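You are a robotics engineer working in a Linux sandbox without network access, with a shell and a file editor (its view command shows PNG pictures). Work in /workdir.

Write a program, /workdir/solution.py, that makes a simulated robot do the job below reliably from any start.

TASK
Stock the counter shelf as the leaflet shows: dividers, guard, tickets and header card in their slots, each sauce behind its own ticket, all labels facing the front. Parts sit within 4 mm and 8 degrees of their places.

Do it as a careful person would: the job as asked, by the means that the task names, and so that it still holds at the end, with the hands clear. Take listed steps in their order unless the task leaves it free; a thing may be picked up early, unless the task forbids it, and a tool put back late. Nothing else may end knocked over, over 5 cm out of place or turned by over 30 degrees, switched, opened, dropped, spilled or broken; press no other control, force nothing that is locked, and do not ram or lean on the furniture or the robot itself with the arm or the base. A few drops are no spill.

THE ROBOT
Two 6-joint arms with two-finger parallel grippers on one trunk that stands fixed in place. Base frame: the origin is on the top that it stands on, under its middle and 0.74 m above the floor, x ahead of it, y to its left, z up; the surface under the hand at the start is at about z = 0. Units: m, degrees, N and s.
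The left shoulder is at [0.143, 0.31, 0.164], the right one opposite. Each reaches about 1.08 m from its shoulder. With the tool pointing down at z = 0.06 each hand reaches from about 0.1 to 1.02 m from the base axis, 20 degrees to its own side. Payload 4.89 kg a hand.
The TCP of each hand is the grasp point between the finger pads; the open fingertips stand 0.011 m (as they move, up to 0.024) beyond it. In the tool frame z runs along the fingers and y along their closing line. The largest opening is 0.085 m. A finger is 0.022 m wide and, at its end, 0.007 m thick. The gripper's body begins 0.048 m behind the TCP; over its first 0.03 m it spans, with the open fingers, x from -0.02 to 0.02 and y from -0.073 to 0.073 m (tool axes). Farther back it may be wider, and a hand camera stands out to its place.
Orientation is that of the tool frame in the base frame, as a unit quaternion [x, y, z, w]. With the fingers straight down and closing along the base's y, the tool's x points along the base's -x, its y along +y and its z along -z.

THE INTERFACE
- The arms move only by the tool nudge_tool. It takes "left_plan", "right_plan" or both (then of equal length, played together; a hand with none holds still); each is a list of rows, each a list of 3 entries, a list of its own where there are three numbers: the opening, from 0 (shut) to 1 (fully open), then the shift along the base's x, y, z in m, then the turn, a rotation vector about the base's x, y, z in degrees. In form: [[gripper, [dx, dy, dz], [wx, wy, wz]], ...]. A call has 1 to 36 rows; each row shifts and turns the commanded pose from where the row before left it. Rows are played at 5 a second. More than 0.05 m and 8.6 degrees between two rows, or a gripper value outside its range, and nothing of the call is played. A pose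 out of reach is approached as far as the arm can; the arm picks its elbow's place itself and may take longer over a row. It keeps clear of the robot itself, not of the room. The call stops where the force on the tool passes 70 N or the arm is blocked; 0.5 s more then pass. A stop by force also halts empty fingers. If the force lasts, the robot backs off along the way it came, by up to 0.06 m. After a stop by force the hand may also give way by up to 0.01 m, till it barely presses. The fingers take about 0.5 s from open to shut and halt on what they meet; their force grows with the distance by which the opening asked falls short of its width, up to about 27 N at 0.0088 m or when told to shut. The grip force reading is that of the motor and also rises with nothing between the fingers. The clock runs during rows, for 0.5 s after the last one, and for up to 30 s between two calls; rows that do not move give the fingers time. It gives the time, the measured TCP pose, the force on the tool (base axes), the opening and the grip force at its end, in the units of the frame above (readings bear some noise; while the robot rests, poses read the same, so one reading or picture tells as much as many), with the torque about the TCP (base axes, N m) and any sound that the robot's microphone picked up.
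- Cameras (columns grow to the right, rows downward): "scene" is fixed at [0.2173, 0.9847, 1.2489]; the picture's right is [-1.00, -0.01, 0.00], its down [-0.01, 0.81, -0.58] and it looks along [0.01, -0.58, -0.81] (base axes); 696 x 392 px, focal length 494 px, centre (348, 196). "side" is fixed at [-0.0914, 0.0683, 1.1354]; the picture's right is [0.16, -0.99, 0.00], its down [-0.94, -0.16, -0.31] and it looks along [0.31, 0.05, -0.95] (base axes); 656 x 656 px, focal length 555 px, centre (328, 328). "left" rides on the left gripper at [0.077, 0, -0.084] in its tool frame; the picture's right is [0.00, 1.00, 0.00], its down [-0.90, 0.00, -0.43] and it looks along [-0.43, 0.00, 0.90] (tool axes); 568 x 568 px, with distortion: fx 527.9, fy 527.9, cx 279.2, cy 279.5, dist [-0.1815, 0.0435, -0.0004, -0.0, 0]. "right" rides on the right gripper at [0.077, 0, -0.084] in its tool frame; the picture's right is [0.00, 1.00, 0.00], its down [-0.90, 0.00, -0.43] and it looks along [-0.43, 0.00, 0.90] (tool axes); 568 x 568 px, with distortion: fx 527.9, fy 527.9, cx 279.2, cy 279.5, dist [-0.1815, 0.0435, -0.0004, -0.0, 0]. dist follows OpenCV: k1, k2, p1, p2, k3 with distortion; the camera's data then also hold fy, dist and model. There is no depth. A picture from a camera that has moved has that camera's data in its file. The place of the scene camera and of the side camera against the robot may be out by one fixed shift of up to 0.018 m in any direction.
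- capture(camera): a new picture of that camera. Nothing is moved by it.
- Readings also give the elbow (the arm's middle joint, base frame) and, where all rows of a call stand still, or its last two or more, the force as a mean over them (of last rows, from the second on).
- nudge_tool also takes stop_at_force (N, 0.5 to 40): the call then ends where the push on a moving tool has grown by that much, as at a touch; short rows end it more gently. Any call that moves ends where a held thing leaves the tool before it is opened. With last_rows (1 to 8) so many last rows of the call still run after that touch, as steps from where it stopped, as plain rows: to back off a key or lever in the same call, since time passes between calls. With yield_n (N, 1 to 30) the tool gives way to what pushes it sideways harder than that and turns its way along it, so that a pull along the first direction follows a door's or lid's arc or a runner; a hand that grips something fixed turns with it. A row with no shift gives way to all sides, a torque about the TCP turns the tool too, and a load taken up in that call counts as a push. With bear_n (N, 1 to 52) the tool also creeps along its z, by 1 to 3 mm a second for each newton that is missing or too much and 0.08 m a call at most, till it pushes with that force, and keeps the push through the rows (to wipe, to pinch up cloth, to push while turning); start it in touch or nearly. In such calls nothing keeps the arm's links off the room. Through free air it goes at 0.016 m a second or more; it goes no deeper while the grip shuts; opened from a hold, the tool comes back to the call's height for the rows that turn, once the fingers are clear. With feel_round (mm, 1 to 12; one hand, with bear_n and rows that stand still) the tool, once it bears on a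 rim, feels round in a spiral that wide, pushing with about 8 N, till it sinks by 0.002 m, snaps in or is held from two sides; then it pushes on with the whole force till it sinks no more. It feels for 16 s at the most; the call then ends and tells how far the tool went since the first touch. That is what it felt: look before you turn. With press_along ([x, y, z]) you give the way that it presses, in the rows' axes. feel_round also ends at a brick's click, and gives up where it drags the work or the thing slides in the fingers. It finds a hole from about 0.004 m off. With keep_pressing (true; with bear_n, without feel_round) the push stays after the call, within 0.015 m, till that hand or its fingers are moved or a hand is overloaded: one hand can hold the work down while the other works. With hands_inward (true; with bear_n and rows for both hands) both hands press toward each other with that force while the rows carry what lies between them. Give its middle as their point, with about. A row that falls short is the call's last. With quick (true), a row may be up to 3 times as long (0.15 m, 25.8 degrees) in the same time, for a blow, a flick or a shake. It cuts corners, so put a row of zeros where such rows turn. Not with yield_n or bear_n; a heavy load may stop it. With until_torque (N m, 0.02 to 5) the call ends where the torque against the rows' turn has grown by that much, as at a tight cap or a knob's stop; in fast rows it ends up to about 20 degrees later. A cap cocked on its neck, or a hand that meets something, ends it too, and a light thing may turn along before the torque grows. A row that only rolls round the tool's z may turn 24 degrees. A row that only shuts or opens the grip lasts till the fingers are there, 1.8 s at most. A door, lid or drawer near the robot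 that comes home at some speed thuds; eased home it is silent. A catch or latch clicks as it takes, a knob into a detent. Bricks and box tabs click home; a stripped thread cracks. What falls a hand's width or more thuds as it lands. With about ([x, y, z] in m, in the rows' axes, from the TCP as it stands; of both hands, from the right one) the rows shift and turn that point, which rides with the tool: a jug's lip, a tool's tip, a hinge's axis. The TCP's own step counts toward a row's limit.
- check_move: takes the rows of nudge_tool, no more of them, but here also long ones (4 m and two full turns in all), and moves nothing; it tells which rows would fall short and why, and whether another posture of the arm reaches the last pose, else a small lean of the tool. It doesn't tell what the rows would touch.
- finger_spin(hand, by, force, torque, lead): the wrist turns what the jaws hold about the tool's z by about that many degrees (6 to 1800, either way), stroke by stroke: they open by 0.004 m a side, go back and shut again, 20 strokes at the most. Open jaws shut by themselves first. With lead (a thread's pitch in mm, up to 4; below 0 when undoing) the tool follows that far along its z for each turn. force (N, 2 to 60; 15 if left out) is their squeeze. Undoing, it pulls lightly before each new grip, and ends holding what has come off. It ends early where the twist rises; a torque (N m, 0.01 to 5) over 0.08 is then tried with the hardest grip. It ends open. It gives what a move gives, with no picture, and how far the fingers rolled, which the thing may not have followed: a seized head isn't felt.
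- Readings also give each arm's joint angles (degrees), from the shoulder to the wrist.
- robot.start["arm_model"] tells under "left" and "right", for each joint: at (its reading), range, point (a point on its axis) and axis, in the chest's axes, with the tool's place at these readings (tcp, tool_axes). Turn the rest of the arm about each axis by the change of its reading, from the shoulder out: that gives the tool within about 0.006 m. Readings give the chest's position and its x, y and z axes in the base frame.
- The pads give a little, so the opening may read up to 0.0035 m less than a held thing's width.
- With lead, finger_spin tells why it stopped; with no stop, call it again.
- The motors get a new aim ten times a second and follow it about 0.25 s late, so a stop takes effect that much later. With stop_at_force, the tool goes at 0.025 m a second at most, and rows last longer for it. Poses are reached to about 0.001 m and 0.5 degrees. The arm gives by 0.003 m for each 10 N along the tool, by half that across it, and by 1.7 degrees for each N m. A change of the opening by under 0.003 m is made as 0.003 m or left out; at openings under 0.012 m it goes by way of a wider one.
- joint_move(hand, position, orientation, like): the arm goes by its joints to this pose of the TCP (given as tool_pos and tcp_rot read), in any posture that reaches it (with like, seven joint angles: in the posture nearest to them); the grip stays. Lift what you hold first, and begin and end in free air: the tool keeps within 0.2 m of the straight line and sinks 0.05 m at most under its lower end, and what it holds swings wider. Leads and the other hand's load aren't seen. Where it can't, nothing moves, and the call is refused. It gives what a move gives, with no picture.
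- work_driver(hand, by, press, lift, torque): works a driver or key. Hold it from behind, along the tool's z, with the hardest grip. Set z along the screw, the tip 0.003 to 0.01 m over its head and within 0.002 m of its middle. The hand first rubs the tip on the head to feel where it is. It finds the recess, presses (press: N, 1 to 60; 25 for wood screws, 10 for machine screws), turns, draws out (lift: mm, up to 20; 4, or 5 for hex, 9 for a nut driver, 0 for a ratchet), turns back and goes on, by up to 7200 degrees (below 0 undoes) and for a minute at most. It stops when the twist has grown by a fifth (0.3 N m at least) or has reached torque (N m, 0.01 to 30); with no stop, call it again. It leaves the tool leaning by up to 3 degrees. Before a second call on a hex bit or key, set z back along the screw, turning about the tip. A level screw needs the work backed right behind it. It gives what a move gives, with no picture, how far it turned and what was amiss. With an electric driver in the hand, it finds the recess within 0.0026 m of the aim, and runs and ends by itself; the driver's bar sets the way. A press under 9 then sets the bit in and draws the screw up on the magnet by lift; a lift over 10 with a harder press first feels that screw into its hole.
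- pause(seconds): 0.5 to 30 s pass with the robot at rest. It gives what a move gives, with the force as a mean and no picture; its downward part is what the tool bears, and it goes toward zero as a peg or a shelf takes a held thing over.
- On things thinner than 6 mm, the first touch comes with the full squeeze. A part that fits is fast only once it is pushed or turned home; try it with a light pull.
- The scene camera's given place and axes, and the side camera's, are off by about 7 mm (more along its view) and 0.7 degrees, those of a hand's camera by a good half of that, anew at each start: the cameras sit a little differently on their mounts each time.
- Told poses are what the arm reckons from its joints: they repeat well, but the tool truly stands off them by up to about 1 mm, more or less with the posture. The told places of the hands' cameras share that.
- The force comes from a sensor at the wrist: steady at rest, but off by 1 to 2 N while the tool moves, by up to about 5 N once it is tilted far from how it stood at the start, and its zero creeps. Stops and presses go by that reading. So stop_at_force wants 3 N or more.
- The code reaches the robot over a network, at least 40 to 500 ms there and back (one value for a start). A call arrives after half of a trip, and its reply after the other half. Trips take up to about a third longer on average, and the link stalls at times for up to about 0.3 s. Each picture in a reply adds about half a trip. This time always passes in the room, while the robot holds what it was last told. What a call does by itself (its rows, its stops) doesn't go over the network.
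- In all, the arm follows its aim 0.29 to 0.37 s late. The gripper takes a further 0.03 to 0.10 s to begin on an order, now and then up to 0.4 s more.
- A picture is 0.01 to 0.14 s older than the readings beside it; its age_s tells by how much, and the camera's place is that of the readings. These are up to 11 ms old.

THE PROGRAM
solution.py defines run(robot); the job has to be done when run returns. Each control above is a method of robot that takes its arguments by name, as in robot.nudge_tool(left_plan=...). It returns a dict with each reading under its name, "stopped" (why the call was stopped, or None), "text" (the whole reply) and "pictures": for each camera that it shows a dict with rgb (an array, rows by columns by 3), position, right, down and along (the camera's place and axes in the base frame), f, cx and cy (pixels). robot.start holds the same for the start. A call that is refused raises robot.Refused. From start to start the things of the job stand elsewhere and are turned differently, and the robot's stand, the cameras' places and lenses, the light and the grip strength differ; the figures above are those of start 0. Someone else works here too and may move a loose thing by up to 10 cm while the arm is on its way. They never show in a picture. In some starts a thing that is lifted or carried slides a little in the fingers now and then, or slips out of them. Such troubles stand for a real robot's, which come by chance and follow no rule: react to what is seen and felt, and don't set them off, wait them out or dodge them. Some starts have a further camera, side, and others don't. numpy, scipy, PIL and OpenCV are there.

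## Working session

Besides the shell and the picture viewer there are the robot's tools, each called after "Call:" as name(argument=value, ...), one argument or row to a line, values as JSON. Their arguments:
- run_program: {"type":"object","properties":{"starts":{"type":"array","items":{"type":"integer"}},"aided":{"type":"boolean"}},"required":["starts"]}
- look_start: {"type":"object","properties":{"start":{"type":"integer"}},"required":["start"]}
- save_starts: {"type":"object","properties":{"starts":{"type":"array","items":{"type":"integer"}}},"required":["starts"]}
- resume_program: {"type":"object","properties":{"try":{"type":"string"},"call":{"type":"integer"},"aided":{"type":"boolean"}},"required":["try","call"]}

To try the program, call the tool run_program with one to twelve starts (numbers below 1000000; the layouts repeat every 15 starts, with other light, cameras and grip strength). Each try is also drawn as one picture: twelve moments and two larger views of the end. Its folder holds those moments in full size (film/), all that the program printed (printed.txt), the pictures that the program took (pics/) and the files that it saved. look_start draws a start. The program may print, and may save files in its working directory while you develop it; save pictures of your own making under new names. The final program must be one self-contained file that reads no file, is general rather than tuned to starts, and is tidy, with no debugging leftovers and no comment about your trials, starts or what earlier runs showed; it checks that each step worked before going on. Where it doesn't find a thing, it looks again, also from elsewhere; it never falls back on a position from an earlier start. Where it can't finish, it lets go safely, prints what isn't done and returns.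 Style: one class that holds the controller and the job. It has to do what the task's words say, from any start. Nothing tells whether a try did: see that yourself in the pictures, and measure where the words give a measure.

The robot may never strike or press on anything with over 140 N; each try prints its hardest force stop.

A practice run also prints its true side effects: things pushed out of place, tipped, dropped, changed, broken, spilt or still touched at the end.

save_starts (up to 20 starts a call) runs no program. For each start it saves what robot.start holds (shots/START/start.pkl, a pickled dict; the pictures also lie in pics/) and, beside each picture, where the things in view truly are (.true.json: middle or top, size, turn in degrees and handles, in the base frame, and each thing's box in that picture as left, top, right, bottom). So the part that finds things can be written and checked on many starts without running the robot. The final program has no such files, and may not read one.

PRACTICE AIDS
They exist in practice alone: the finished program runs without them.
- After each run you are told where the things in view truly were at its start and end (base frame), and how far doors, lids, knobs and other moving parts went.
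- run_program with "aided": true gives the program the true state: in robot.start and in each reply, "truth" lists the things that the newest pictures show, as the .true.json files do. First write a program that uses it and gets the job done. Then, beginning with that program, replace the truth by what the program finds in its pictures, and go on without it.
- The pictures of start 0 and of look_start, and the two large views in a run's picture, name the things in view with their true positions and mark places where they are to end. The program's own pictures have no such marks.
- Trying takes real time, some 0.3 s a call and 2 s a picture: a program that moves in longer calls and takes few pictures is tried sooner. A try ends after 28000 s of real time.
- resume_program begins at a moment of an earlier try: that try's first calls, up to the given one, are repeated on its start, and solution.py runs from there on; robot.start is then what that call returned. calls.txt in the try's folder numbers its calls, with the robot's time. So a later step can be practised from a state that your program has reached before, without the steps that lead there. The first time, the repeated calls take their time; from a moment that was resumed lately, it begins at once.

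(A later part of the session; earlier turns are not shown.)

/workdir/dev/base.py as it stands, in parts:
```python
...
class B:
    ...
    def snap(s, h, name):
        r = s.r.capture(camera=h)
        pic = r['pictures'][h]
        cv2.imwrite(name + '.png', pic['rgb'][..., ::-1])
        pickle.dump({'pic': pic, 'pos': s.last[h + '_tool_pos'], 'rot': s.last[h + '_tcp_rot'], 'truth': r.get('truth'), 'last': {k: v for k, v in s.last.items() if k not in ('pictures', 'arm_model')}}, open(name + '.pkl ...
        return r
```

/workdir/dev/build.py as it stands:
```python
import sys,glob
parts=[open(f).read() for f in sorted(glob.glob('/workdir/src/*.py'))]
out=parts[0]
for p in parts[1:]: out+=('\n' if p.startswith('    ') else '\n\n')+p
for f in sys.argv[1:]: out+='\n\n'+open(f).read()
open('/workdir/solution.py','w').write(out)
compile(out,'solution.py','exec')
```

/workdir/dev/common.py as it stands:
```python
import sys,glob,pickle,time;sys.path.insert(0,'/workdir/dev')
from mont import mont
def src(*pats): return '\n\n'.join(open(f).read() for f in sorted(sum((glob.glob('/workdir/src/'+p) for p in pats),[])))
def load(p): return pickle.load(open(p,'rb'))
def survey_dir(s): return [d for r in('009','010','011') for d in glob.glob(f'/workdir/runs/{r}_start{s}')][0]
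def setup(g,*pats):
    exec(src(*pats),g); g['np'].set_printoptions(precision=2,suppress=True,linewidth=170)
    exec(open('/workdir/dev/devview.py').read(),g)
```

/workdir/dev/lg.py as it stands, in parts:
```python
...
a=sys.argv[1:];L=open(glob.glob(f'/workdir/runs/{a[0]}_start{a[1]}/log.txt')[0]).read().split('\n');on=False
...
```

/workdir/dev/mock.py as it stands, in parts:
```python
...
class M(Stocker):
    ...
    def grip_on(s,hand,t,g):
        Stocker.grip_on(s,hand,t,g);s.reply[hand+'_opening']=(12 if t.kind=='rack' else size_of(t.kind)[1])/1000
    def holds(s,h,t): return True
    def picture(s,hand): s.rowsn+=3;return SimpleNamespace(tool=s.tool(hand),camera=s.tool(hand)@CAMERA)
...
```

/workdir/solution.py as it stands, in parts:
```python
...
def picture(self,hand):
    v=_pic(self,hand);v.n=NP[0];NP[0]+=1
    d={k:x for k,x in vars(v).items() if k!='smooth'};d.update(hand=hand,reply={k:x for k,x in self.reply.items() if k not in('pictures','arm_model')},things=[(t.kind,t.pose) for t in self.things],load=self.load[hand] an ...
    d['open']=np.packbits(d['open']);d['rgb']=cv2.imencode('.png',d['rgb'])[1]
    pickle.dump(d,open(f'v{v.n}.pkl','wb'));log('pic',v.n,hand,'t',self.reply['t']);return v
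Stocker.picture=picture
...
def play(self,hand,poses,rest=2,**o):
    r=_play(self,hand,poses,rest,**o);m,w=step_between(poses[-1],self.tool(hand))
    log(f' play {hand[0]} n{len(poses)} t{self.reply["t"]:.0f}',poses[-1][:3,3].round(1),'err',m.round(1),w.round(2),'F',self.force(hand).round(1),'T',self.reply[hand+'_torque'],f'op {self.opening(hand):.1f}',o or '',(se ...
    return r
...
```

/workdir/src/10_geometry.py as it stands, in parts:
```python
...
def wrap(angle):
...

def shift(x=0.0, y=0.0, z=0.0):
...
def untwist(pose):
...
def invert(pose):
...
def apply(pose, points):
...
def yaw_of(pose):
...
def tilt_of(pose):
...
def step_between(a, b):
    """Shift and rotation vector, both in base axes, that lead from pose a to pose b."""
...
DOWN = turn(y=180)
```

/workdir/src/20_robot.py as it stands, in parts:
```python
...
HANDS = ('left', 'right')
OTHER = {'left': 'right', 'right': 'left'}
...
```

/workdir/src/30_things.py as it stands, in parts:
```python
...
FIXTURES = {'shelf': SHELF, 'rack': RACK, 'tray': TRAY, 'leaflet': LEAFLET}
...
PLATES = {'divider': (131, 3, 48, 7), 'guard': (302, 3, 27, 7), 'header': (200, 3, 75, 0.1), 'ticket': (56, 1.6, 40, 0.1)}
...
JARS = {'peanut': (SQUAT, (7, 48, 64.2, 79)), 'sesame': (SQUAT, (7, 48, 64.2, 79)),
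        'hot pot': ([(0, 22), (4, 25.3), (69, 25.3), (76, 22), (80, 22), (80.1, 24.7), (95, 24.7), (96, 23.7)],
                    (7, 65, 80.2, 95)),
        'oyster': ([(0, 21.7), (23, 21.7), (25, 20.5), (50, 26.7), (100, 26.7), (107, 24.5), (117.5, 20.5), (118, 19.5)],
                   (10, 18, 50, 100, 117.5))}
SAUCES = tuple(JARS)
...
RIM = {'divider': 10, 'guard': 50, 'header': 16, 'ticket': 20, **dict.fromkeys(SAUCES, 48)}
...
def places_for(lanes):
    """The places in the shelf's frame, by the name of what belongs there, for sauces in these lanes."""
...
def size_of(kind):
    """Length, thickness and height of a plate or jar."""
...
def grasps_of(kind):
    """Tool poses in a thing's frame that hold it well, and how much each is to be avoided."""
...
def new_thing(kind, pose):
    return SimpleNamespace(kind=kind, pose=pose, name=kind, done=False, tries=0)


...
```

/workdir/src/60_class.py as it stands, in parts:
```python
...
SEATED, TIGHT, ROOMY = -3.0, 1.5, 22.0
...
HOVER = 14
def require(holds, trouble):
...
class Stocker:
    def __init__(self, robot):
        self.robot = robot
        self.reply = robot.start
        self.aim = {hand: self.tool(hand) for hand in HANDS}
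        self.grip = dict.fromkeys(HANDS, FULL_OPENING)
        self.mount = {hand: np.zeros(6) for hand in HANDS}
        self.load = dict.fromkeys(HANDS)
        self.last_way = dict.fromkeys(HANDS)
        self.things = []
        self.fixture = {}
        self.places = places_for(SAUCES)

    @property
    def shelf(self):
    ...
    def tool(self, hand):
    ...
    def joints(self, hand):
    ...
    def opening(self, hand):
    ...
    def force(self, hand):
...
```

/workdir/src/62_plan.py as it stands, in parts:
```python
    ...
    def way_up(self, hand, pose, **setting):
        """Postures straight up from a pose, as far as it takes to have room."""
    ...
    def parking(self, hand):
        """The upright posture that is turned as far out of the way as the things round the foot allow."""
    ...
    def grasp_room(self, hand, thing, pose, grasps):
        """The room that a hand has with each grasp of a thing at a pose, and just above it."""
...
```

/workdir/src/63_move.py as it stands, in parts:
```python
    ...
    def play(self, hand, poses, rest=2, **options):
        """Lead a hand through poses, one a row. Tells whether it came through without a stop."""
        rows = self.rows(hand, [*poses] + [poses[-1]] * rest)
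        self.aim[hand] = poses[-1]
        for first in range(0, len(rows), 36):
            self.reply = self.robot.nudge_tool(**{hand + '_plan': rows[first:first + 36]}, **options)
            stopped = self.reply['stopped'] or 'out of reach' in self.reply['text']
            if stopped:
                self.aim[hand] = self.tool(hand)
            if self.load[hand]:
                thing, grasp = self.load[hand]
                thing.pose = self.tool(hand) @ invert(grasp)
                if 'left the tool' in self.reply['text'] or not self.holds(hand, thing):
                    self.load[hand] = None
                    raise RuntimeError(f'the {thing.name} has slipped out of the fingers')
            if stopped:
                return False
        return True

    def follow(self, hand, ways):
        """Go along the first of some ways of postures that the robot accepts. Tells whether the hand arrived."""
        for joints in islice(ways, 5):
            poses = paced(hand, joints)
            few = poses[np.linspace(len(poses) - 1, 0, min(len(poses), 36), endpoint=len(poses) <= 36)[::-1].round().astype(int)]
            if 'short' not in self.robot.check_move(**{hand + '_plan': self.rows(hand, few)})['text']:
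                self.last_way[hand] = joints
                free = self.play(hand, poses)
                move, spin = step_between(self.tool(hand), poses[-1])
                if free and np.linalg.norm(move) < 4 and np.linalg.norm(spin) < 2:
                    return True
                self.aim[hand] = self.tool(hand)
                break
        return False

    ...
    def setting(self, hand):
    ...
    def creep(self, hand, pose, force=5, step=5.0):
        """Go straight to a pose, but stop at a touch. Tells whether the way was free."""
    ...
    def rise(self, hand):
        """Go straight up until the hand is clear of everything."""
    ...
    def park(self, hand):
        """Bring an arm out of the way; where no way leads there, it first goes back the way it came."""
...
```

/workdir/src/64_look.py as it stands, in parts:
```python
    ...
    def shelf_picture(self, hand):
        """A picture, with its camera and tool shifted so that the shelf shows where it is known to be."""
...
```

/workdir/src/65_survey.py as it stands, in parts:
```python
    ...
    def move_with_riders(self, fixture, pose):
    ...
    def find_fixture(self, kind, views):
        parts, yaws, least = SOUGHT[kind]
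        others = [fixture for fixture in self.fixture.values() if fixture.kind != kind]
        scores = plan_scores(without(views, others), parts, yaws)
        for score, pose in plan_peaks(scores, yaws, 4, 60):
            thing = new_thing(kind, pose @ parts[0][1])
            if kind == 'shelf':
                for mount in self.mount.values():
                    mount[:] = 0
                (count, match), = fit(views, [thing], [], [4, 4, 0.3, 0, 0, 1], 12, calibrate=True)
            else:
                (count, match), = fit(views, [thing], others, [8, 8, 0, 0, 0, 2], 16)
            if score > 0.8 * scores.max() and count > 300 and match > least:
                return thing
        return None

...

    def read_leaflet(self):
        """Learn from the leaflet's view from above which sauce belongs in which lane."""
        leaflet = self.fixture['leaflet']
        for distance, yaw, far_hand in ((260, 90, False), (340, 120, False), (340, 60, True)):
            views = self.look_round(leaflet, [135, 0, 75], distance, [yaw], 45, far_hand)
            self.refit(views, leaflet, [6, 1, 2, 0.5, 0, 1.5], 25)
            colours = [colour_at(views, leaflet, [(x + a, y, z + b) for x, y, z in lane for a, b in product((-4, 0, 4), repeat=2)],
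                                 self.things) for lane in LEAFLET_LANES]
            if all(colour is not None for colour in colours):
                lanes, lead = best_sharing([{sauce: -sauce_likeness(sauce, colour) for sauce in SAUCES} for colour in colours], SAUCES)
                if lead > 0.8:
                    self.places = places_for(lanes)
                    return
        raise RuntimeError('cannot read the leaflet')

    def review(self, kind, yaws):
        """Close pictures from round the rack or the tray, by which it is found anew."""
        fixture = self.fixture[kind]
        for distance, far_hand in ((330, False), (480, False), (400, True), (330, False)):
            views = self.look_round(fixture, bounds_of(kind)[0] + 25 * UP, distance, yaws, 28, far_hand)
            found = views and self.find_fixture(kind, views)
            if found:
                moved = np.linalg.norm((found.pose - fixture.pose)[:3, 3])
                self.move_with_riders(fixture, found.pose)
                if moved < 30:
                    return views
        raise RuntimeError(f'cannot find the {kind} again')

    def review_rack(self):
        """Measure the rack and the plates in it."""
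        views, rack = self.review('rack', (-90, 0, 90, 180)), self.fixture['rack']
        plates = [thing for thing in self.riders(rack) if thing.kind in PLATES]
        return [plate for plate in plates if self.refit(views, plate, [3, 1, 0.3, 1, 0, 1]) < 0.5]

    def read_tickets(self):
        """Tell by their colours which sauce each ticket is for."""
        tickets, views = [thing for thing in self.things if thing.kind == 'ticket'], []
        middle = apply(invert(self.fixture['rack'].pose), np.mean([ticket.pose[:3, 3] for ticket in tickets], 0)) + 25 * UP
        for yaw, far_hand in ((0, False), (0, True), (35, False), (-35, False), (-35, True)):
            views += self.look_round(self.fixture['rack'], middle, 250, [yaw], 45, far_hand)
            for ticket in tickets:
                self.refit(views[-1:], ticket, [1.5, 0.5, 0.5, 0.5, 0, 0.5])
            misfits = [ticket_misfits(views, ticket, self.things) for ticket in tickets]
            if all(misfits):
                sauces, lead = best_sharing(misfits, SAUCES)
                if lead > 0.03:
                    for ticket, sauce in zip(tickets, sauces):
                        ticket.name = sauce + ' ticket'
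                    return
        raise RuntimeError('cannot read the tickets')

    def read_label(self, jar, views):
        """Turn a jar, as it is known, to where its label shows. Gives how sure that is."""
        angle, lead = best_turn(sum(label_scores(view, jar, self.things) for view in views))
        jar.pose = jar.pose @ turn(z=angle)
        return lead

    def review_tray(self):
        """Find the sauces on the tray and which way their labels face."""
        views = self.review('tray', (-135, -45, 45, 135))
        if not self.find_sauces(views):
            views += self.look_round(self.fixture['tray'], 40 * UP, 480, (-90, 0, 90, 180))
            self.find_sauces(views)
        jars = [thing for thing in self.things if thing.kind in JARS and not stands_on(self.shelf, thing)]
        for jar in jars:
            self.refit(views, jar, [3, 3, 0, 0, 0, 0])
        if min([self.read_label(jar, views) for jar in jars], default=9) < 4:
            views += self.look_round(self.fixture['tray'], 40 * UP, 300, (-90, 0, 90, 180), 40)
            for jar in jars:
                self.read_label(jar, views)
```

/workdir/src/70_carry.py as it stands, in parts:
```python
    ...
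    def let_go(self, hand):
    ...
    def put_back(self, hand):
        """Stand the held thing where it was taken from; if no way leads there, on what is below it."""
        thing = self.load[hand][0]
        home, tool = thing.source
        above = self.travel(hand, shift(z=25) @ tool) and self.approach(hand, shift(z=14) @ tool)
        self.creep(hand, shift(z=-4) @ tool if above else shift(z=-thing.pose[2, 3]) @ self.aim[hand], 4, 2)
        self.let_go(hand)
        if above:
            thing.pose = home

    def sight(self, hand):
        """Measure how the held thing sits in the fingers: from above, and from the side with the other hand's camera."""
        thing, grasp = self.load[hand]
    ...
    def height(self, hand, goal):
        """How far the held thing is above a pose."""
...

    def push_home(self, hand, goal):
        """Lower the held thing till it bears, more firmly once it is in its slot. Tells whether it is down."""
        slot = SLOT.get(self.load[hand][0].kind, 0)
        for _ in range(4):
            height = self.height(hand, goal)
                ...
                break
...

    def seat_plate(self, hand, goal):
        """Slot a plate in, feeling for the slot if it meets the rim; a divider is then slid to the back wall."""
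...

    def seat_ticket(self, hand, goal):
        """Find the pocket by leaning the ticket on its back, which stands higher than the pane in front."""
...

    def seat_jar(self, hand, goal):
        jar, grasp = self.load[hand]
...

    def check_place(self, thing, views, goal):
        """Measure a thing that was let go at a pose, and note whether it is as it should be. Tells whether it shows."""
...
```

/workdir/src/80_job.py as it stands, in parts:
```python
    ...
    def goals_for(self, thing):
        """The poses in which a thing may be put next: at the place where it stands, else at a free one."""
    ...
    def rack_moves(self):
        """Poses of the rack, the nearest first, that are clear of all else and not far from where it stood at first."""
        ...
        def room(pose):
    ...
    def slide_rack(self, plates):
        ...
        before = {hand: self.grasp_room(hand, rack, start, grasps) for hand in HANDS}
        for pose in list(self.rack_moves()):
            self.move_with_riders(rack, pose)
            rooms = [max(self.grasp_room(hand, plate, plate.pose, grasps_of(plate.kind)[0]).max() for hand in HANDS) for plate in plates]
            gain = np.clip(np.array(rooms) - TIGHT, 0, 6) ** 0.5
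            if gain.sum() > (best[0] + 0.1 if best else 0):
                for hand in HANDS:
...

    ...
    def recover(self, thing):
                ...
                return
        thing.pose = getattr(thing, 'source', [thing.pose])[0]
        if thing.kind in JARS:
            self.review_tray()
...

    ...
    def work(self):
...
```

```bash
cd /workdir; python3 - <<'E'
import re
p='dev/mock.py';s=open(p).read()
s=s.replace("""Stocker.grip_on(s,hand,t,g);s.reply[hand+'_opening']=(12 if t.kind=='rack' else size_of(t.kind)[1])/1000""","""s.w[hand]=0;Stocker.grip_on(s,hand,t,g);s.w[hand]=(12 if t.kind=='rack' else size_of(t.kind)[1]);s.reply[hand+'_opening']=s.w[hand]/1000""")
s=s.replace("""    def holds(s,h,t)""","""    def park(s,hand):
        try: Stocker.park(s,hand)
        except RuntimeError:
            st=s.setting(hand);up=s.way_up(hand,s.aim[hand],**st);b=s.last_way[hand]
            print('PARK',hand,s.joints(hand),s.joints(OTHER[hand]),'room up',s.room(hand,up,**st),'goal',s.room(hand,s.parking(hand)[None],**st),'back',s.room(hand,b,**st).round(),b[-1],b[0]);raise
    def holds(s,h,t)""")
open(p,'w').write(s)
E
(python3 dev/mock.py 1 5 6 > /tmp/o1 2>&1 &  python3 dev/mock.py 12 13 7 > /tmp/o2 2>&1; wait); cat /tmp/o1 /tmp/o2
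```

```text
PARK left [ 73.33  -2.89 131.21 150.79 109.79  39.31] [ 45.07   1.05 133.91 128.57  96.34 -44.52] room up [20.91] goal [37.] back [37. 37. 37. 37. 37. 37. 37. 37. 37. 37. 37. 37. 37. 37. 37. 37. 37. 37. 37. 37. 37. 37. 37. 37. 37. 37. 37. 37. 37. 37. 37. 37. 37. 37. 37. 37. 37. 37. 37. 36. 31. 28.
 27. 27. 29. 30. 32. 35. 37. 27. 12.  2. -1. -1. -4. -3.  4.  8.  5.  6. 12. 21.] [ 73.33  -2.89 131.21 150.79 109.79  39.31] [100. -15.  40.  25.  90.  -0.]
Trying again: the left arm cannot get out of the way.
PARK left [ 73.33  -2.89 131.21 150.79 109.79  39.31] [ 45.07   1.05 133.91 128.57  96.34 -44.52] room up [20.91] goal [37.] back [37. 37. 37. 37. 37. 37. 37. 37. 37. 37. 37. 37. 37. 37. 37. 37. 37. 37. 37. 37. 37. 37. 37. 37. 37. 37. 37. 37. 37. 37. 37. 37. 37. 37. 37. 37. 37. 37. 37. 36. 31. 28.
 27. 27. 29. 30. 32. 35. 37. 27. 12.  2. -1. -1. -4. -3.  4.  8.  5.  6. 12. 21.] [ 73.33  -2.89 131.21 150.79 109.79  39.31] [100. -15.  40.  25.  90.  -0.]
1: 55 L1 R4 T[-88 153 210.] T[-139   37  238.] div:r0(317,53,0) div:r0(317,53,0) div:r0(317,53,0) hea:r0(359,53,0) gua:r0(420,53,0) pea:l9(272,52,30) ses:l0(272,52,15) hot:l0(272,52,15) oys:r9(272,52,-30) !!the left arm cannot get out of the way 11 s cpu 562 s
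5: 55 L1 R4 T[  0 177 210.] T[-102  -27  260.] div:r0(317,53,-0) div:r0(317,53,-0) div:r0(317,53,-0) hea:r0(359,53,-0) gua:r0(420,53,-0) pea:l0(272,52,15) ses:r9(272,52,-15) oys:l0(272,52,-0) SLIDE[12  0  0.] SLIDE[ 6  10.4  0 ] hot:l9(272,52,15) tray4 oys:l0(271,52,-0) oys:l0(271,52,-0) hot:l10(334,53,-0) hot:l0(269,52,-0) ses:r0(270,52,-15) ses:l0(268,62,-0) pea:l0(268,62,-0) pea:l0(270,52,15)  24 s cpu 1185 s
6: 55 L1 R4 T[-191  110  254.] T[-106    0  260.] div:r0(317,53,-0) div:r0(317,53,-0) div:r0(317,53,-0) hea:r0(359,53,0) gua:r0(420,53,0) ses:l0(338,53,30) hot:l0(272,52,0) oys:l0(272,52,0) SLIDE[12  0  0.] SLIDE[12  0  0.] pea:l18(272,52,30) tray4 oys:l0(271,52,0) oys:l0(271,52,0) hot:l10(334,53,0) hot:l0(267,62,0) ses:r0(270,52,-15) ses:l0(268,62,0) pea:l0(268,62,0) pea:l0(335,53,0)  16 s cpu 1144 s
PARK left [ 71.92  -6.74 134.76 150.89 109.31  38.07] [ 47.52   4.34 130.32 128.    96.07 -42.21] room up [25.67] goal [37.] back [37. 37. 37. 37. 37. 37. 37. 37. 37. 37. 37. 37. 37. 37. 37. 37. 37. 37. 35. 30. 27. 24. 22. 22. 21. 22. 23. 25. 27. 30. 29. 28. 28. 29. 32. 36. 37. 37. 37. 37. 37. 37.
 37. 37. 37. 37. 37. 37. 35. 26. 19. 12.  6.  1. -3. -4. -5. -4. -1.  2.  8. 14. 21. 26.] [ 71.92  -6.74 134.76 150.89 109.31  38.07] [100. -15.  40.  25.  90.  -0.]
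Trying again: the left arm cannot get out of the way.
PARK left [ 71.92  -6.74 134.76 150.89 109.31  38.07] [ 47.52   4.34 130.32 128.    96.07 -42.21] room up [25.67] goal [37.] back [37. 37. 37. 37. 37. 37. 37. 37. 37. 37. 37. 37. 37. 37. 37. 37. 37. 37. 35. 30. 27. 24. 22. 22. 21. 22. 23. 25. 27. 30. 29. 28. 28. 29. 32. 36. 37. 37. 37. 37. 37. 37.
 37. 37. 37. 37. 37. 37. 35. 26. 19. 12.  6.  1. -3. -4. -5. -4. -1.  2.  8. 14. 21. 26.] [ 71.92  -6.74 134.76 150.89 109.31  38.07] [100. -15.  40.  25.  90.  -0.]
12: 55 L1 R4 T[-171   46  210.] T[-177    0  210.] div:r0(317,53,0) div:r0(317,53,0) div:r0(317,53,0) hea:r0(359,53,0) gua:r0(420,53,0) pea:l0(338,53,30) ses:r9(272,52,-15) hot:r9(272,52,-30) !!the left arm cannot get out of the way 7 s cpu 516 s
13: 55 L1 R4 T[  0 177 210.] T[-91  53 260.] div:r0(317,53,-0) div:r0(317,53,-0) div:r0(317,53,-0) hea:r0(359,53,0) gua:r0(420,53,0) ses:l0(272,52,0) oys:l0(272,52,0) SLIDE[23.8  7.9  8 ] pea:l0(272,52,15) SLIDE[12  0  0.] SLIDE[-12   0   0.] SLIDE[12  0  0.] SLIDE[-12   0   0.] SLIDE[12  0  0.] SLIDE[-12   0   0.] SLIDE[12  0  0.] SLIDE[-12   0   0.] SLIDE[12  0  0.] SLIDE[-12   0   0.] SLIDE[12  0  0.] SLIDE[-12   0   0.] !!too many mishaps 34 s cpu 1287 s
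7: 55 L1 R4 T[-125  125  210.] T[-143    0  238.] div:r0(317,53,-0) div:r0(317,53,-0) div:r0(317,53,-0) hea:r0(359,53,0) gua:r0(420,53,0) pea:l0(338,53,45) ses:l0(272,52,0) hot:l0(272,52,0) oys:r0(272,52,-45) tray4 oys:l0(271,52,0) oys:l0(271,52,0) hot:l10(334,53,0) hot:l0(267,62,0) ses:r0(268,62,0) ses:l0(268,62,0) pea:l0(270,52,15) pea:r0(268,62,0)  17 s cpu 1011 s
```

```bash
cd /workdir; python3 - <<'E'
p='src/70_carry.py';s=open(p).read()
s=s.replace("""        self.let_go(hand)
        require(self.check_place(thing, [self.shelf_picture(watcher)], goal), f'the {thing.name} does not show in its place')
        self.park(watcher)
        self.rise(hand)
""","""        self.let_go(hand)
        self.creep(hand, shift(z=RIM[thing.kind] + HOVER) @ self.aim[hand], 8)
        require(self.check_place(thing, [self.shelf_picture(watcher)], goal), f'the {thing.name} does not show in its place')
        self.park(watcher)
        self.rise(hand)
""")
open(p,'w').write(s)
p='src/80_job.py';s=open(p).read()
s=s.replace("""        for pose in list(self.rack_moves()):
            self.move_with_riders(rack, pose)
            rooms = [max(self.grasp_room(hand, plate, plate.pose, grasps_of(plate.kind)[0]).max() for hand in HANDS) for plate in plates]
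            gain = np.clip(np.array(rooms) - TIGHT, 0, 6) ** 0.5
""","""        usable = [{hand: grasps_of(plate.kind)[0][self.grasp_room(hand, plate, self.goals_for(plate)[0], grasps_of(plate.kind)[0]) > TIGHT]
                   for hand in HANDS} for plate in plates]
        for pose in list(self.rack_moves()):
            self.move_with_riders(rack, pose)
            rooms = [max(self.grasp_room(hand, plate, plate.pose, good[hand]).max(initial=0) for hand in HANDS)
                     for plate, good in zip(plates, usable)]
            gain = np.clip(np.array(rooms) - TIGHT, 0, 6) ** 0.5
""")
open(p,'w').write(s)
p='src/60_class.py';s=open(p).read()
s=s.replace("""        self.places = places_for(SAUCES)
""","""        self.rack_home = None
        self.places = places_for(SAUCES)
""")
open(p,'w').write(s)
p='src/30_things.py';s=open(p).read()
s=s.replace("name=kind, done=False, tries=0)","name=kind, source=None, done=False, tries=0)")
open(p,'w').write(s)
p='src/80_job.py';s=open(p).read()
s=s.replace("        thing.pose = getattr(thing, 'source', [thing.pose])[0]\n","        thing.pose = thing.source[0] if thing.source else thing.pose\n")
open(p,'w').write(s)
E
(python3 dev/mock.py 1 5 6 0 2 3 4 > /tmp/o1 2>&1 &  python3 dev/mock.py 12 13 7 8 9 10 11 14 > /tmp/o2 2>&1; wait); cat /tmp/o1 /tmp/o2 | sed 's/([0-9,-]*)//g'
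```

```text
1: 55 L1 R4 T[-88 153 210.] T[-139   37  238.] div:r0 div:r0 div:r0 hea:r0 gua:r0 pea:l9 ses:l0 hot:l0 oys:r9 tray4 oys:l0 oys:l0 hot:l10 hot:l0 ses:l0 ses:l0 pea:l0 pea:l0  19 s cpu 1023 s
5: 55 L1 R4 T[  0 177 210.] T[-102  -27  260.] div:r0 div:r0 div:r0 hea:r0 gua:r0 pea:l0 ses:r9 oys:l0 SLIDE[-1  -3.9 -8 ] hot:l0 tray4 oys:l0 oys:l0 hot:l10 hot:l0 ses:r0 ses:l0 pea:l0 pea:l0  19 s cpu 1138 s
6: 55 L1 R4 T[-191  110  254.] T[-106    0  260.] div:r0 div:r0 div:r0 hea:r0 gua:r0 ses:l0 hot:l0 oys:l0 SLIDE[-1.6 -0.1 -8 ] pea:l9 tray4 oys:l0 oys:l0 hot:l10 hot:l0 ses:r0 ses:l0 pea:l0 pea:l0  17 s cpu 1109 s
0: 55 L1 R4 T[-177    0  210.] T[-177    0  210.] div:r0 div:r0 div:r0 hea:r9 gua:l0 pea:r9 ses:l0 hot:r0 oys:r0 tray4 oys:l0 oys:l0 hot:r0 hot:l0 ses:l0 ses:l0 pea:l0 pea:l0  20 s cpu 1065 s
2: 55 L1 R4 T[-177    0  210.] T[-171  -46  210.] div:r0 div:r0 div:r0 hea:l0 gua:l0 pea:r9 ses:l0 hot:r0 oys:r0 tray4 oys:l0 oys:l0 hot:r10 hot:l0 ses:l0 ses:l0 pea:l0 pea:l0  19 s cpu 1081 s
3: 55 L1 R4 T[-177    0  210.] T[-177    0  210.] div:r0 div:r0 div:r0 hea:r0 gua:r0 pea:r0 ses:r0 hot:r0 oys:r0 tray4 oys:l0 oys:l0 hot:l10 hot:l0 ses:l0 ses:l0 pea:l0 pea:l0  17 s cpu 984 s
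4: 55 L1 R4 T[-177    0  210.] T[-177    0  210.] div:r0 div:r0 div:r0 hea:r0 gua:r0 pea:l0 ses:r0 hot:r0 oys:r0 tray4 oys:l0 oys:l0 hot:l10 hot:l0 ses:l0 ses:l0 pea:l0 pea:l0  18 s cpu 1029 s
12: 55 L1 R4 T[-171   46  210.] T[-177    0  210.] div:r0 div:r0 div:r0 hea:r0 gua:r0 pea:l0 ses:r9 hot:r9 oys:r0 tray4 oys:l0 oys:l0 hot:l10 hot:l0 ses:l0 ses:l0 pea:r0 pea:l0  20 s cpu 1041 s
13: 55 L1 R4 T[  0 177 210.] T[-91  53 260.] div:r0 div:r0 div:r0 hea:r0 gua:r0 ses:l0 oys:l0 SLIDE[20  0  0.] pea:l0 hot:l9 tray4 oys:l0 oys:l0 hot:l10 hot:l0 ses:r0 ses:l0 pea:l0 pea:l10  21 s cpu 1084 s
7: 55 L1 R4 T[-125  125  210.] T[-143    0  238.] div:r0 div:r0 div:r0 hea:r0 gua:r0 pea:l0 ses:l0 hot:l0 oys:r0 tray4 oys:l0 oys:l0 hot:l10 hot:l0 ses:r0 ses:l0 pea:l0 pea:r0  17 s cpu 1020 s
8: 55 L1 R4 T[-125  125  210.] T[-143    0  238.] div:r0 div:r0 div:r0 hea:r0 gua:r0 pea:l9 ses:l0 hot:l0 oys:r0 tray4 oys:l0 oys:l0 hot:l10 hot:l0 ses:r0 ses:l0 pea:r0 pea:l0  17 s cpu 1040 s
9: 55 L1 R4 T[-125  125  210.] T[-106    0  260.] div:r0 div:r0 div:r0 hea:r0 gua:r0 pea:l9 ses:l0 hot:l0 oys:r9 tray4 oys:l0 oys:l0 hot:l10 hot:l0 ses:r0 ses:l0 pea:l0 pea:l0  18 s cpu 1033 s
10: 55 L1 R4 T[-88 153 210.] T[-139   37  238.] div:r0 div:r0 div:r0 hea:r0 gua:r0 pea:l9 ses:l0 hot:l0 oys:r9 tray4 oys:l0 oys:l0 hot:l10 hot:l0 ses:r0 ses:l0 pea:l0 pea:l10  17 s cpu 1028 s
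11: 55 L1 R4 T[-143    0  238.] T[-177    0  210.] div:r0 div:r0 div:r0 hea:r0 gua:r0 pea:l0 ses:r0 hot:r0 oys:r0 tray4 oys:l0 oys:l0 hot:l10 hot:l0 ses:r0 ses:l0 pea:l0 pea:l0  17 s cpu 1004 s
14: 55 L1 R4 T[-88 153 210.] T[-171   46  210.] div:r0 div:r0 div:r0 hea:r9 gua:l0 pea:l0 ses:r0 hot:l0 oys:r0 tray4 oys:l0 oys:l0 hot:l10 hot:l0 ses:l0 ses:l0 pea:l0 pea:l0  18 s cpu 1070 s
```

```bash
cd /workdir; cat > dev/hooks.py <<'E'
import pickle,traceback,time
np.set_printoptions(precision=2,suppress=True,linewidth=170)
LOG=open('log.txt','w')
def log(*a): print(*a,file=LOG,flush=True)
def xyw(T): return np.r_[T[:3,3],yaw_of(T)].round(1)
_pic=Stocker.picture;NP=[0];TR=[[]]
class Spy:
    def __init__(s,r): s.r=r;s.n=0
    def __getattr__(s,k):
        f=getattr(s.r,k)
        if k not in('capture','nudge_tool','check_move','pause','joint_move'): return f
        def g(**a):
            s.n+=1;o=f(**a)
            if k=='capture': TR[0]=o.get('truth') or []
            if k=='check_move' and 'short' in o['text']: log('  check',o['text'][:300])
            return o
        return g
def picture(self,hand):
    v=_pic(self,hand);v.n=NP[0];NP[0]+=1
    d={k:x for k,x in vars(v).items() if k!='smooth'};d.update(hand=hand,truth=TR[0],reply={k:x for k,x in self.reply.items() if k not in('pictures','arm_model')},things=[(t.kind,t.pose) for t in self.things],load=self.load[hand] and (self.load[hand][0].kind,self.load[hand][1]))
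    d['open']=np.packbits(d['open']);d['rgb']=cv2.imencode('.png',d['rgb'])[1]
    pickle.dump(d,open(f'v{v.n}.pkl','wb'));log('pic',v.n,hand,'t',self.reply['t'],'call',self.robot.n);return v
Stocker.picture=picture
_play=Stocker.play
def play(self,hand,poses,rest=2,**o):
    try: return _play(self,hand,poses,rest,**o)
    finally:
        m,w=step_between(poses[-1],self.tool(hand))
        log(f' play {hand[0]} n{len(poses)} t{self.reply["t"]:.0f}',poses[-1][:3,3].round(1),'err',m.round(1),w.round(2),'F',self.force(hand).round(1),'T',self.reply[hand+'_torque'],f'op {self.opening(hand):.1f}',o or '',(self.reply['stopped'] or '').replace('the force on the tool changed by as much as was asked','touch').split('; the commanded')[0],[l for l in self.reply['text'].split('\n') if 'sound' in l or 'short' in l or 'feel' in l or 'felt' in l] or '')
Stocker.play=play
def true_of(t):
    c=apply(t.pose,[0,0,size_of(t.kind)[2]/2]);L=[x for x in TR[0] if t.kind in x['name'] and ('ticket' in x['name'])==(t.kind=='ticket')]
    if not L: return ''
    x=min(L,key=lambda x:np.linalg.norm(1000*np.array(x['centre'])-c));return f"vs true {(c-1000*np.array(x['centre'])).round(1)} yaw {wrap(yaw_of(t.pose)-x['yaw']):.1f} tilt {x['tilt']}/{tilt_of(t.pose):.1f}"+(' '+x['name'] if t.kind=='ticket' else '')
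def brief(x):
    if isinstance(x,SimpleNamespace) and hasattr(x,'kind'): return x.name
    if isinstance(x,SimpleNamespace) and hasattr(x,'hand'): return f'{x.thing.name} {x.hand} tilt {180-tilt_of(x.grasp):.0f} at {x.grasp[:3,3].round()}'
    if isinstance(x,SimpleNamespace): return f'v{getattr(x,"n","")}'
    if isinstance(x,(list,tuple)): return '['+','.join(map(brief,x))+']'
    if isinstance(x,np.ndarray) and x.shape==(4,4): return str(xyw(x))
    if isinstance(x,(float,np.floating)): return f'{x:.2f}'
    return str(x)
def spy(name,before=False,after=None,args=slice(None)):
    f=getattr(Stocker,name)
    def g(self,*a,**k):
        if before: log('>',name,*map(brief,a),'t',self.reply['t'],'call',self.robot.n)
        try: r=f(self,*a,**k)
        except RuntimeError as e: log('!!',name,e);raise
        if after is not None: log('<',name,*map(brief,a[args]),'=',brief(r),after(self,*a))
        return r
    setattr(Stocker,name,g)
def state(t): return f'{xyw(t.pose)} '+(true_of(t) if t.kind not in FIXTURES else '')
def everything(kinds): return lambda S,*a:''.join(f'\n    {t.name} {state(t)}' for t in S.things if t.kind in kinds and not t.done)
for n in 'deliver recover slide_rack withdraw put_back read_leaflet'.split(): spy(n,True)
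spy('survey',True,everything(list(FIXTURES)+list(JARS)))
spy('calibrate',True,lambda S,h:f'{S.mount[h]} shelf {xyw(S.shelf.pose)}')
spy('read_leaflet',False,lambda S:list(S.places))
spy('review_rack',True,everything(['rack']+list(PLATES)));spy('read_tickets',True,everything(['ticket']));spy('review_tray',True,everything(['tray']+list(JARS)))
spy('refit',False,lambda S,v,t,*a:state(t),slice(0,2));spy('read_label',False,lambda S,t,v:state(t))
spy('sight',False,lambda S,h:f'{state(S.load[h][0])} grasp {untwist(S.load[h][1]@DOWN).round(1)}')
spy('push_home',False,lambda S,h,g:f'height {S.height(h,g):.1f}',slice(0,0))
for n in('seat_plate','seat_ticket','seat_jar'): spy(n,True,lambda S,h,g:f'{untwist(invert(g)@S.load[h][0].pose).round(1)}',slice(0,0))
spy('check_place',False,lambda S,t,v,g:f'done {t.done} {untwist(invert(g)@t.pose).round(1)} {true_of(t)}',slice(0,1))
spy('face',False,lambda *a:'',slice(0,4))
_fo=finger_offset
def finger_offset(v):
    r=_fo(v);log('  finger',round(r,2));return r
_bs=best_sharing
def best_sharing(m,s):
    r=_bs(m,s);log('  sharing',r,np.array([[row[k] for k in s] for row in m]).round(3).tolist());return r
def run(robot):
    try: Stocker(Spy(robot)).work()
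    except Exception: traceback.print_exc(file=LOG);LOG.flush();print(traceback.format_exc()[-600:])
E
cat dev/lg.py dev/devview.py dev/show.py; python3 dev/build.py dev/hooks.py; ls runs; df -h /workdir | tail -1; du -sh runs
```

```text
# lg.py run start from_pic to_pic [width]
import sys,glob,re
a=sys.argv[1:];L=open(glob.glob(f'/workdir/runs/{a[0]}_start{a[1]}/log.txt')[0]).read().split('\n');on=False
for l in L:
    if l.startswith(f'pic {a[2]} '): on=True
    if on and not l.startswith('TRUTH'):
        l=re.sub(r'np\.float\d+\(([^)]*)\)',r'\1',l).replace('array','').replace("'stop_at_force'",'sf').replace('stopped in ','').replace(' hand','').replace('approached as far as the arm can','');print(re.sub(r' +',' ',l).replace('[ ','[').replace('-0. ','0 ').replace('0. ','0 ')[:int(a[4]) if len(a)>4 else 210])
    if l.startswith(f'pic {a[3]} '): break
def tool_of(L,h):
    T=np.eye(4);T[:3,:3]=Rotation.from_quat(L[h+'_tcp_rot']).as_matrix();T[:3,3]=1000*np.array(L[h+'_tool_pos']);return T
def old_view(f,hand,mounts):
    d=load(f);p=d['pic'];L=d['last'];cam=np.eye(4);cam[:3]=np.c_[p['right'],p['down'],p['along'],1000*np.array(p['position'])]
    v=SimpleNamespace(rgb=p['rgb'],camera=cam,mount=mounts[hand],lens=p['dist'],focal=p['f'],centre=np.array([p['cx'],p['cy']]),hand=hand,truth=d['truth'],last=L)
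    v.smooth=cv2.GaussianBlur(v.rgb.astype(np.float32),(0,0),0.7);S=[]
    for h in HANDS:
        for a,b,r in arm_capsules(h,np.delete(L[h+'_joint angles'],2))[:(5 if h==hand else 8)]: S+=[np.r_[c,.85*r] for c in np.linspace(a,b,int(np.linalg.norm(b-a)/25)+1)]
        H=hand_spheres(round(1000*L[h+'_opening']));H=H[H[:,0]<40] if h==hand else H
        S+=list(np.c_[apply(tool_of(L,h),H[:,:3]),H[:,3]+2.5])
    v.open=open_pixels(v,np.array(S));v.white=np.percentile(v.smooth[v.open>0].mean(1),85)
    return v
def overlay(v,things,sc=1.5,mask=True):
    im=(255*(v.rgb[...,::-1]/255.)**.75).astype(np.uint8)
    if mask: im[v.open==0,1]=np.minimum(im[v.open==0,1].astype(int)+50,255)
    im=cv2.resize(im,None,fx=sc,fy=sc,interpolation=cv2.INTER_CUBIC)
    for t in things:
        P,W=edge_samples(t.kind,apply(invert(t.pose),eye_of(v)[:3,3]));P=apply(t.pose,P)
        for q in project(v,P[in_sight(v,P,[o for o in things if o is not t])]): cv2.circle(im,tuple(np.rint(((q+.5)*sc-.5)*8).astype(int)),6,(0,0,255) if t.kind not in('hot pot','header') else (255,255,0),-1,cv2.LINE_AA,3)
    return im[::-1,::-1].copy()
def xyw(T): return np.r_[T[:3,3],yaw_of(T)].round(1)
def view_at(run,n,mounts=None):
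    d=load(glob.glob(f'/workdir/runs/{run}*/v{n}.pkl')[0]);v=SimpleNamespace(**d);v.rgb=cv2.imdecode(d['rgb'],1);v.open=np.unpackbits(d['open'])[:568*568].reshape(568,568)
    v.smooth=cv2.GaussianBlur(v.rgb.astype(np.float32),(0,0),0.7);v.things=[new_thing(k,p) for k,p in d['things']];v.tool=tool_of(v.reply,v.hand);v.truth=v.reply.get('truth')
    if mounts is not None: v.mount=mounts[v.hand]
    return v
# show.py run cols width [-r] n n n   (-r: raw)
import sys;sys.path.insert(0,'/workdir/dev')
from common import *
setup(globals(),'[0-4]*.py')
a=sys.argv[1:];raw='-r' in a;a=[x for x in a if x!='-r'];V=[view_at(a[0],n) for n in a[3:]]
mont([overlay(v,[] if raw else v.things,max(1,int(a[2])/568),not raw) for v in V],'/tmp/m.png',int(a[1]),int(a[2]),a[3:])
002_start1
003_start0
004_start0
005_start0
006_start6
007_start6
008_start1
009_start10
009_start4
010_start0
010_start1
010_start11
010_start12
010_start13
010_start2
010_start3
010_start5
010_start6
010_start7
010_start8
010_start9
011_start14
012_start1
013_start3
014_start3
015_start3
016_start3
017_start1
018_start0
018_start10
018_start11
018_start12
018_start14
018_start2
018_start4
018_start7
018_start8
018_start9
/dev/vda        252G  3.1G   79G   4% /
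1.5G	runs
```

Call:
run_program(
  starts=[3,5,0,13],
  aided=true,
)

```text
start 3: the program ran to its end; ended at 1338 s after 612 calls; force stops 0; side effects: none; picture: runs/019_start3/film.png
truly, at the start (base frame, m): shelf divider middle [0.418, -0.19, 0.032], turned -16.0 degrees; shelf divider middle [0.405, -0.236, 0.032], turned -16.0 degrees; shelf divider middle [0.391, -0.282, 0.032], turned -16.0 degrees; front guard middle [0.32, -0.364, 0.022], turned -16.0 degrees; header card middle [0.333, -0.321, 0.046], turned -16.0 degrees; peanut butter price ticket middle [0.22, -0.226, 0.028], turned -106.0 degrees; sesame paste price ticket middle [0.28, -0.243, 0.028], turned -106.0 degrees; hot pot dip price ticket middle [0.242, -0.151, 0.028], turned -106.0 degrees; oyster sauce price ticket middle [0.302, -0.168, 0.028], turned -106.0 degrees; small sesame paste jar middle [0.325, 0.477, 0.044], turned -29.0 degrees; small peanut butter jar middle [0.34, 0.401, 0.044], turned -114.0 degrees; small hot pot dip jar middle [0.356, 0.324, 0.052], turned -4.0 degrees; small peanut butter jar middle [0.402, 0.493, 0.044], turned -159.0 degrees; small sesame paste jar middle [0.417, 0.416, 0.044], turned -99.0 degrees; small hot pot dip jar middle [0.432, 0.339, 0.052], turned -64.0 degrees; small oyster sauce bottle middle [0.494, 0.431, 0.063], turned -134.0 degrees
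truly, at the end (base frame, m): shelf divider middle [0.339, -0.006, 0.074], turned 0.0 degrees; shelf divider middle [0.339, 0.07, 0.074], turned 0.0 degrees; shelf divider middle [0.34, 0.146, 0.074], turned 0.0 degrees; front guard middle [0.27, 0.071, 0.064], turned -90.0 degrees; header card middle [0.411, 0.07, 0.188], turned -90.0 degrees; peanut butter price ticket middle [0.236, 0.184, 0.028], turned -90.0 degrees; sesame paste price ticket middle [0.236, 0.107, 0.028], turned -91.0 degrees; hot pot dip price ticket middle [0.237, 0.033, 0.028], turned -90.0 degrees; oyster sauce price ticket middle [0.236, -0.044, 0.028], turned -90.0 degrees; small sesame paste jar middle [0.367, 0.108, 0.09], turned -89.0 degrees; small peanut butter jar middle [0.367, 0.184, 0.09], turned -87.0 degrees; small hot pot dip jar middle [0.365, 0.033, 0.098], turned -89.0 degrees; small peanut butter jar middle [0.312, 0.184, 0.09], turned -89.0 degrees; small sesame paste jar middle [0.309, 0.108, 0.09], turned -88.0 degrees; small hot pot dip jar middle [0.311, 0.033, 0.098], turned -88.0 degrees; small oyster sauce bottle middle [0.307, -0.044, 0.109], turned -90.0 degrees
Trying again: the guard does not show in its place.
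The shelf is stocked.

start 5: the program ran to its end; ended at 269 s after 114 calls; force stops 0; side effects: none; picture: runs/019_start5/film.png
truly, at the start (base frame, m): shelf divider middle [0.338, -0.291, 0.032], turned 20.0 degrees; shelf divider middle [0.355, -0.336, 0.032], turned 20.0 degrees; shelf divider middle [0.371, -0.381, 0.032], turned 20.0 degrees; front guard middle [0.363, -0.489, 0.022], turned 20.0 degrees; header card middle [0.348, -0.447, 0.046], turned 20.0 degrees; peanut butter price ticket middle [0.2, -0.438, 0.028], turned -70.0 degrees; sesame paste price ticket middle [0.258, -0.416, 0.028], turned -70.0 degrees; hot pot dip price ticket middle [0.173, -0.364, 0.028], turned -70.0 degrees; oyster sauce price ticket middle [0.231, -0.343, 0.028], turned -70.0 degrees; small sesame paste jar middle [0.246, 0.365, 0.044], turned -47.0 degrees; small peanut butter jar middle [0.237, 0.287, 0.044], turned -132.0 degrees; small hot pot dip jar middle [0.227, 0.21, 0.052], turned -22.0 degrees; small peanut butter jar middle [0.324, 0.355, 0.044], turned -177.0 degrees; small sesame paste jar middle [0.314, 0.278, 0.044], turned -117.0 degrees; small hot pot dip jar middle [0.305, 0.201, 0.052], turned -82.0 degrees; small oyster sauce bottle middle [0.392, 0.268, 0.063], turned -152.0 degrees
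truly, at the end (base frame, m): shelf divider middle [0.338, -0.291, 0.032], turned 20.0 degrees; shelf divider middle [0.355, -0.336, 0.032], turned 20.0 degrees; shelf divider middle [0.371, -0.381, 0.032], turned 20.0 degrees; front guard middle [0.363, -0.489, 0.022], turned 20.0 degrees; header card middle [0.348, -0.447, 0.046], turned 20.0 degrees; peanut butter price ticket middle [0.2, -0.438, 0.028], turned -70.0 degrees; sesame paste price ticket middle [0.258, -0.416, 0.028], turned -70.0 degrees; hot pot dip price ticket middle [0.173, -0.364, 0.028], turned -70.0 degrees; oyster sauce price ticket middle [0.231, -0.343, 0.028], turned -70.0 degrees; small sesame paste jar middle [0.246, 0.365, 0.044], turned -47.0 degrees; small peanut butter jar middle [0.237, 0.287, 0.044], turned -132.0 degrees; small hot pot dip jar middle [0.227, 0.21, 0.052], turned -22.0 degrees; small peanut butter jar middle [0.324, 0.355, 0.044], turned -177.0 degrees; small sesame paste jar middle [0.314, 0.278, 0.044], turned -117.0 degrees; small hot pot dip jar middle [0.305, 0.201, 0.052], turned -82.0 degrees; small oyster sauce bottle middle [0.392, 0.268, 0.063], turned -152.0 degrees
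Giving up: cannot read the tickets.
Not done: divider, header, guard, peanut ticket, peanut, sesame ticket, sesame, hot pot ticket, hot pot, oyster ticket, oyster

start 0: the program ran to its end; ended at 1889 s after 844 calls; force stops 0; side effects: none; picture: runs/019_start0/film.png
truly, at the start (base frame, m): shelf divider middle [0.254, -0.102, 0.032], turned 8.0 degrees; shelf divider middle [0.261, -0.15, 0.032], turned 8.0 degrees; shelf divider middle [0.267, -0.198, 0.032], turned 8.0 degrees; front guard middle [0.236, -0.302, 0.022], turned 8.0 degrees; header card middle [0.23, -0.257, 0.046], turned 8.0 degrees; peanut butter price ticket middle [0.088, -0.216, 0.028], turned -82.0 degrees; sesame paste price ticket middle [0.149, -0.208, 0.028], turned -82.0 degrees; hot pot dip price ticket middle [0.077, -0.139, 0.028], turned -82.0 degrees; oyster sauce price ticket middle [0.139, -0.13, 0.028], turned -82.0 degrees; small sesame paste jar middle [0.28, 0.579, 0.044], turned -68.0 degrees; small peanut butter jar middle [0.243, 0.51, 0.044], turned -153.0 degrees; small hot pot dip jar middle [0.207, 0.441, 0.052], turned -43.0 degrees; small peanut butter jar middle [0.349, 0.543, 0.044], turned 162.0 degrees; small sesame paste jar middle [0.312, 0.474, 0.044], turned -138.0 degrees; small hot pot dip jar middle [0.276, 0.405, 0.052], turned -103.0 degrees; small oyster sauce bottle middle [0.382, 0.437, 0.063], turned -173.0 degrees
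truly, at the end (base frame, m): shelf divider middle [0.289, 0.044, 0.074], turned 0.0 degrees; shelf divider middle [0.289, 0.12, 0.074], turned 0.0 degrees; shelf divider middle [0.289, 0.196, 0.074], turned 0.0 degrees; front guard middle [0.22, 0.12, 0.064], turned -90.0 degrees; header card middle [0.361, 0.12, 0.188], turned -90.0 degrees; peanut butter price ticket middle [0.186, 0.234, 0.028], turned -90.0 degrees; sesame paste price ticket middle [0.186, 0.158, 0.028], turned -91.0 degrees; hot pot dip price ticket middle [0.186, 0.081, 0.028], turned -90.0 degrees; oyster sauce price ticket middle [0.187, 0.006, 0.028], turned -90.0 degrees; small sesame paste jar middle [0.28, 0.579, 0.044], turned -68.0 degrees; small peanut butter jar middle [0.243, 0.51, 0.044], turned -153.0 degrees; small hot pot dip jar middle [0.207, 0.441, 0.052], turned -43.0 degrees; small peanut butter jar middle [0.349, 0.543, 0.044], turned 162.0 degrees; small sesame paste jar middle [0.313, 0.474, 0.044], turned -138.0 degrees; small hot pot dip jar middle [0.315, 0.082, 0.098], turned -85.0 degrees; small oyster sauce bottle middle [0.314, 0.005, 0.109], turned -90.0 degrees
Trying again: the guard does not show in its place.
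Trying again: the peanut ticket does not go into its place.
Trying again: no way to the hot pot.
Trying again: no way to the hot pot.
Trying again: no way to the hot pot.
Trying again: no way to the hot pot.
Trying again: no way to the hot pot.
Trying again: no way to the hot pot.
Trying again: no way to the hot pot.
Trying again: no way to the hot pot.
Trying again: no way to the hot pot.
Trying again: no way to the hot pot.
Trying again: no way to the hot pot.
Trying again: no way to the hot pot.
Trying again: no way to the hot pot.
Giving up: too many mishaps.
Not done: peanut, sesame, hot pot

start 13: the program ran to its end; ended at 286 s after 115 calls; force stops 0; side effects: none; picture: runs/019_start13/film.png
truly, at the start (base frame, m): shelf divider middle [0.353, -0.349, 0.032], turned 4.0 degrees; shelf divider middle [0.356, -0.397, 0.032], turned 4.0 degrees; shelf divider middle [0.359, -0.445, 0.032], turned 4.0 degrees; front guard middle [0.321, -0.547, 0.022], turned 4.0 degrees; header card middle [0.318, -0.502, 0.046], turned 4.0 degrees; peanut butter price ticket middle [0.179, -0.451, 0.028], turned -86.0 degrees; sesame paste price ticket middle [0.241, -0.447, 0.028], turned -86.0 degrees; hot pot dip price ticket middle [0.174, -0.373, 0.028], turned -86.0 degrees; oyster sauce price ticket middle [0.236, -0.369, 0.028], turned -86.0 degrees; small sesame paste jar middle [0.157, 0.237, 0.044], turned -27.0 degrees; small peanut butter jar middle [0.174, 0.161, 0.044], turned -112.0 degrees; small hot pot dip jar middle [0.192, 0.085, 0.052], turned -2.0 degrees; small peanut butter jar middle [0.233, 0.255, 0.044], turned -157.0 degrees; small sesame paste jar middle [0.25, 0.179, 0.044], turned -97.0 degrees; small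 hot pot dip jar middle [0.268, 0.103, 0.052], turned -62.0 degrees; small oyster sauce bottle middle [0.326, 0.197, 0.063], turned -132.0 degrees
truly, at the end (base frame, m): shelf divider middle [0.353, -0.349, 0.032], turned 4.0 degrees; shelf divider middle [0.356, -0.397, 0.032], turned 4.0 degrees; shelf divider middle [0.359, -0.445, 0.032], turned 4.0 degrees; front guard middle [0.321, -0.547, 0.022], turned 4.0 degrees; header card middle [0.318, -0.502, 0.046], turned 4.0 degrees; peanut butter price ticket middle [0.179, -0.451, 0.028], turned -86.0 degrees; sesame paste price ticket middle [0.241, -0.447, 0.028], turned -86.0 degrees; hot pot dip price ticket middle [0.174, -0.373, 0.028], turned -86.0 degrees; oyster sauce price ticket middle [0.236, -0.369, 0.028], turned -86.0 degrees; small sesame paste jar middle [0.157, 0.237, 0.044], turned -27.0 degrees; small peanut butter jar middle [0.174, 0.161, 0.044], turned -112.0 degrees; small hot pot dip jar middle [0.192, 0.085, 0.052], turned -2.0 degrees; small peanut butter jar middle [0.233, 0.255, 0.044], turned -157.0 degrees; small sesame paste jar middle [0.25, 0.179, 0.044], turned -97.0 degrees; small hot pot dip jar middle [0.268, 0.103, 0.052], turned -62.0 degrees; small oyster sauce bottle middle [0.326, 0.197, 0.063], turned -132.0 degrees
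Giving up: cannot read the tickets.
Not done: divider, header, guard, peanut ticket, peanut, sesame ticket, sesame, hot pot ticket, hot pot, oyster ticket, oyster
```

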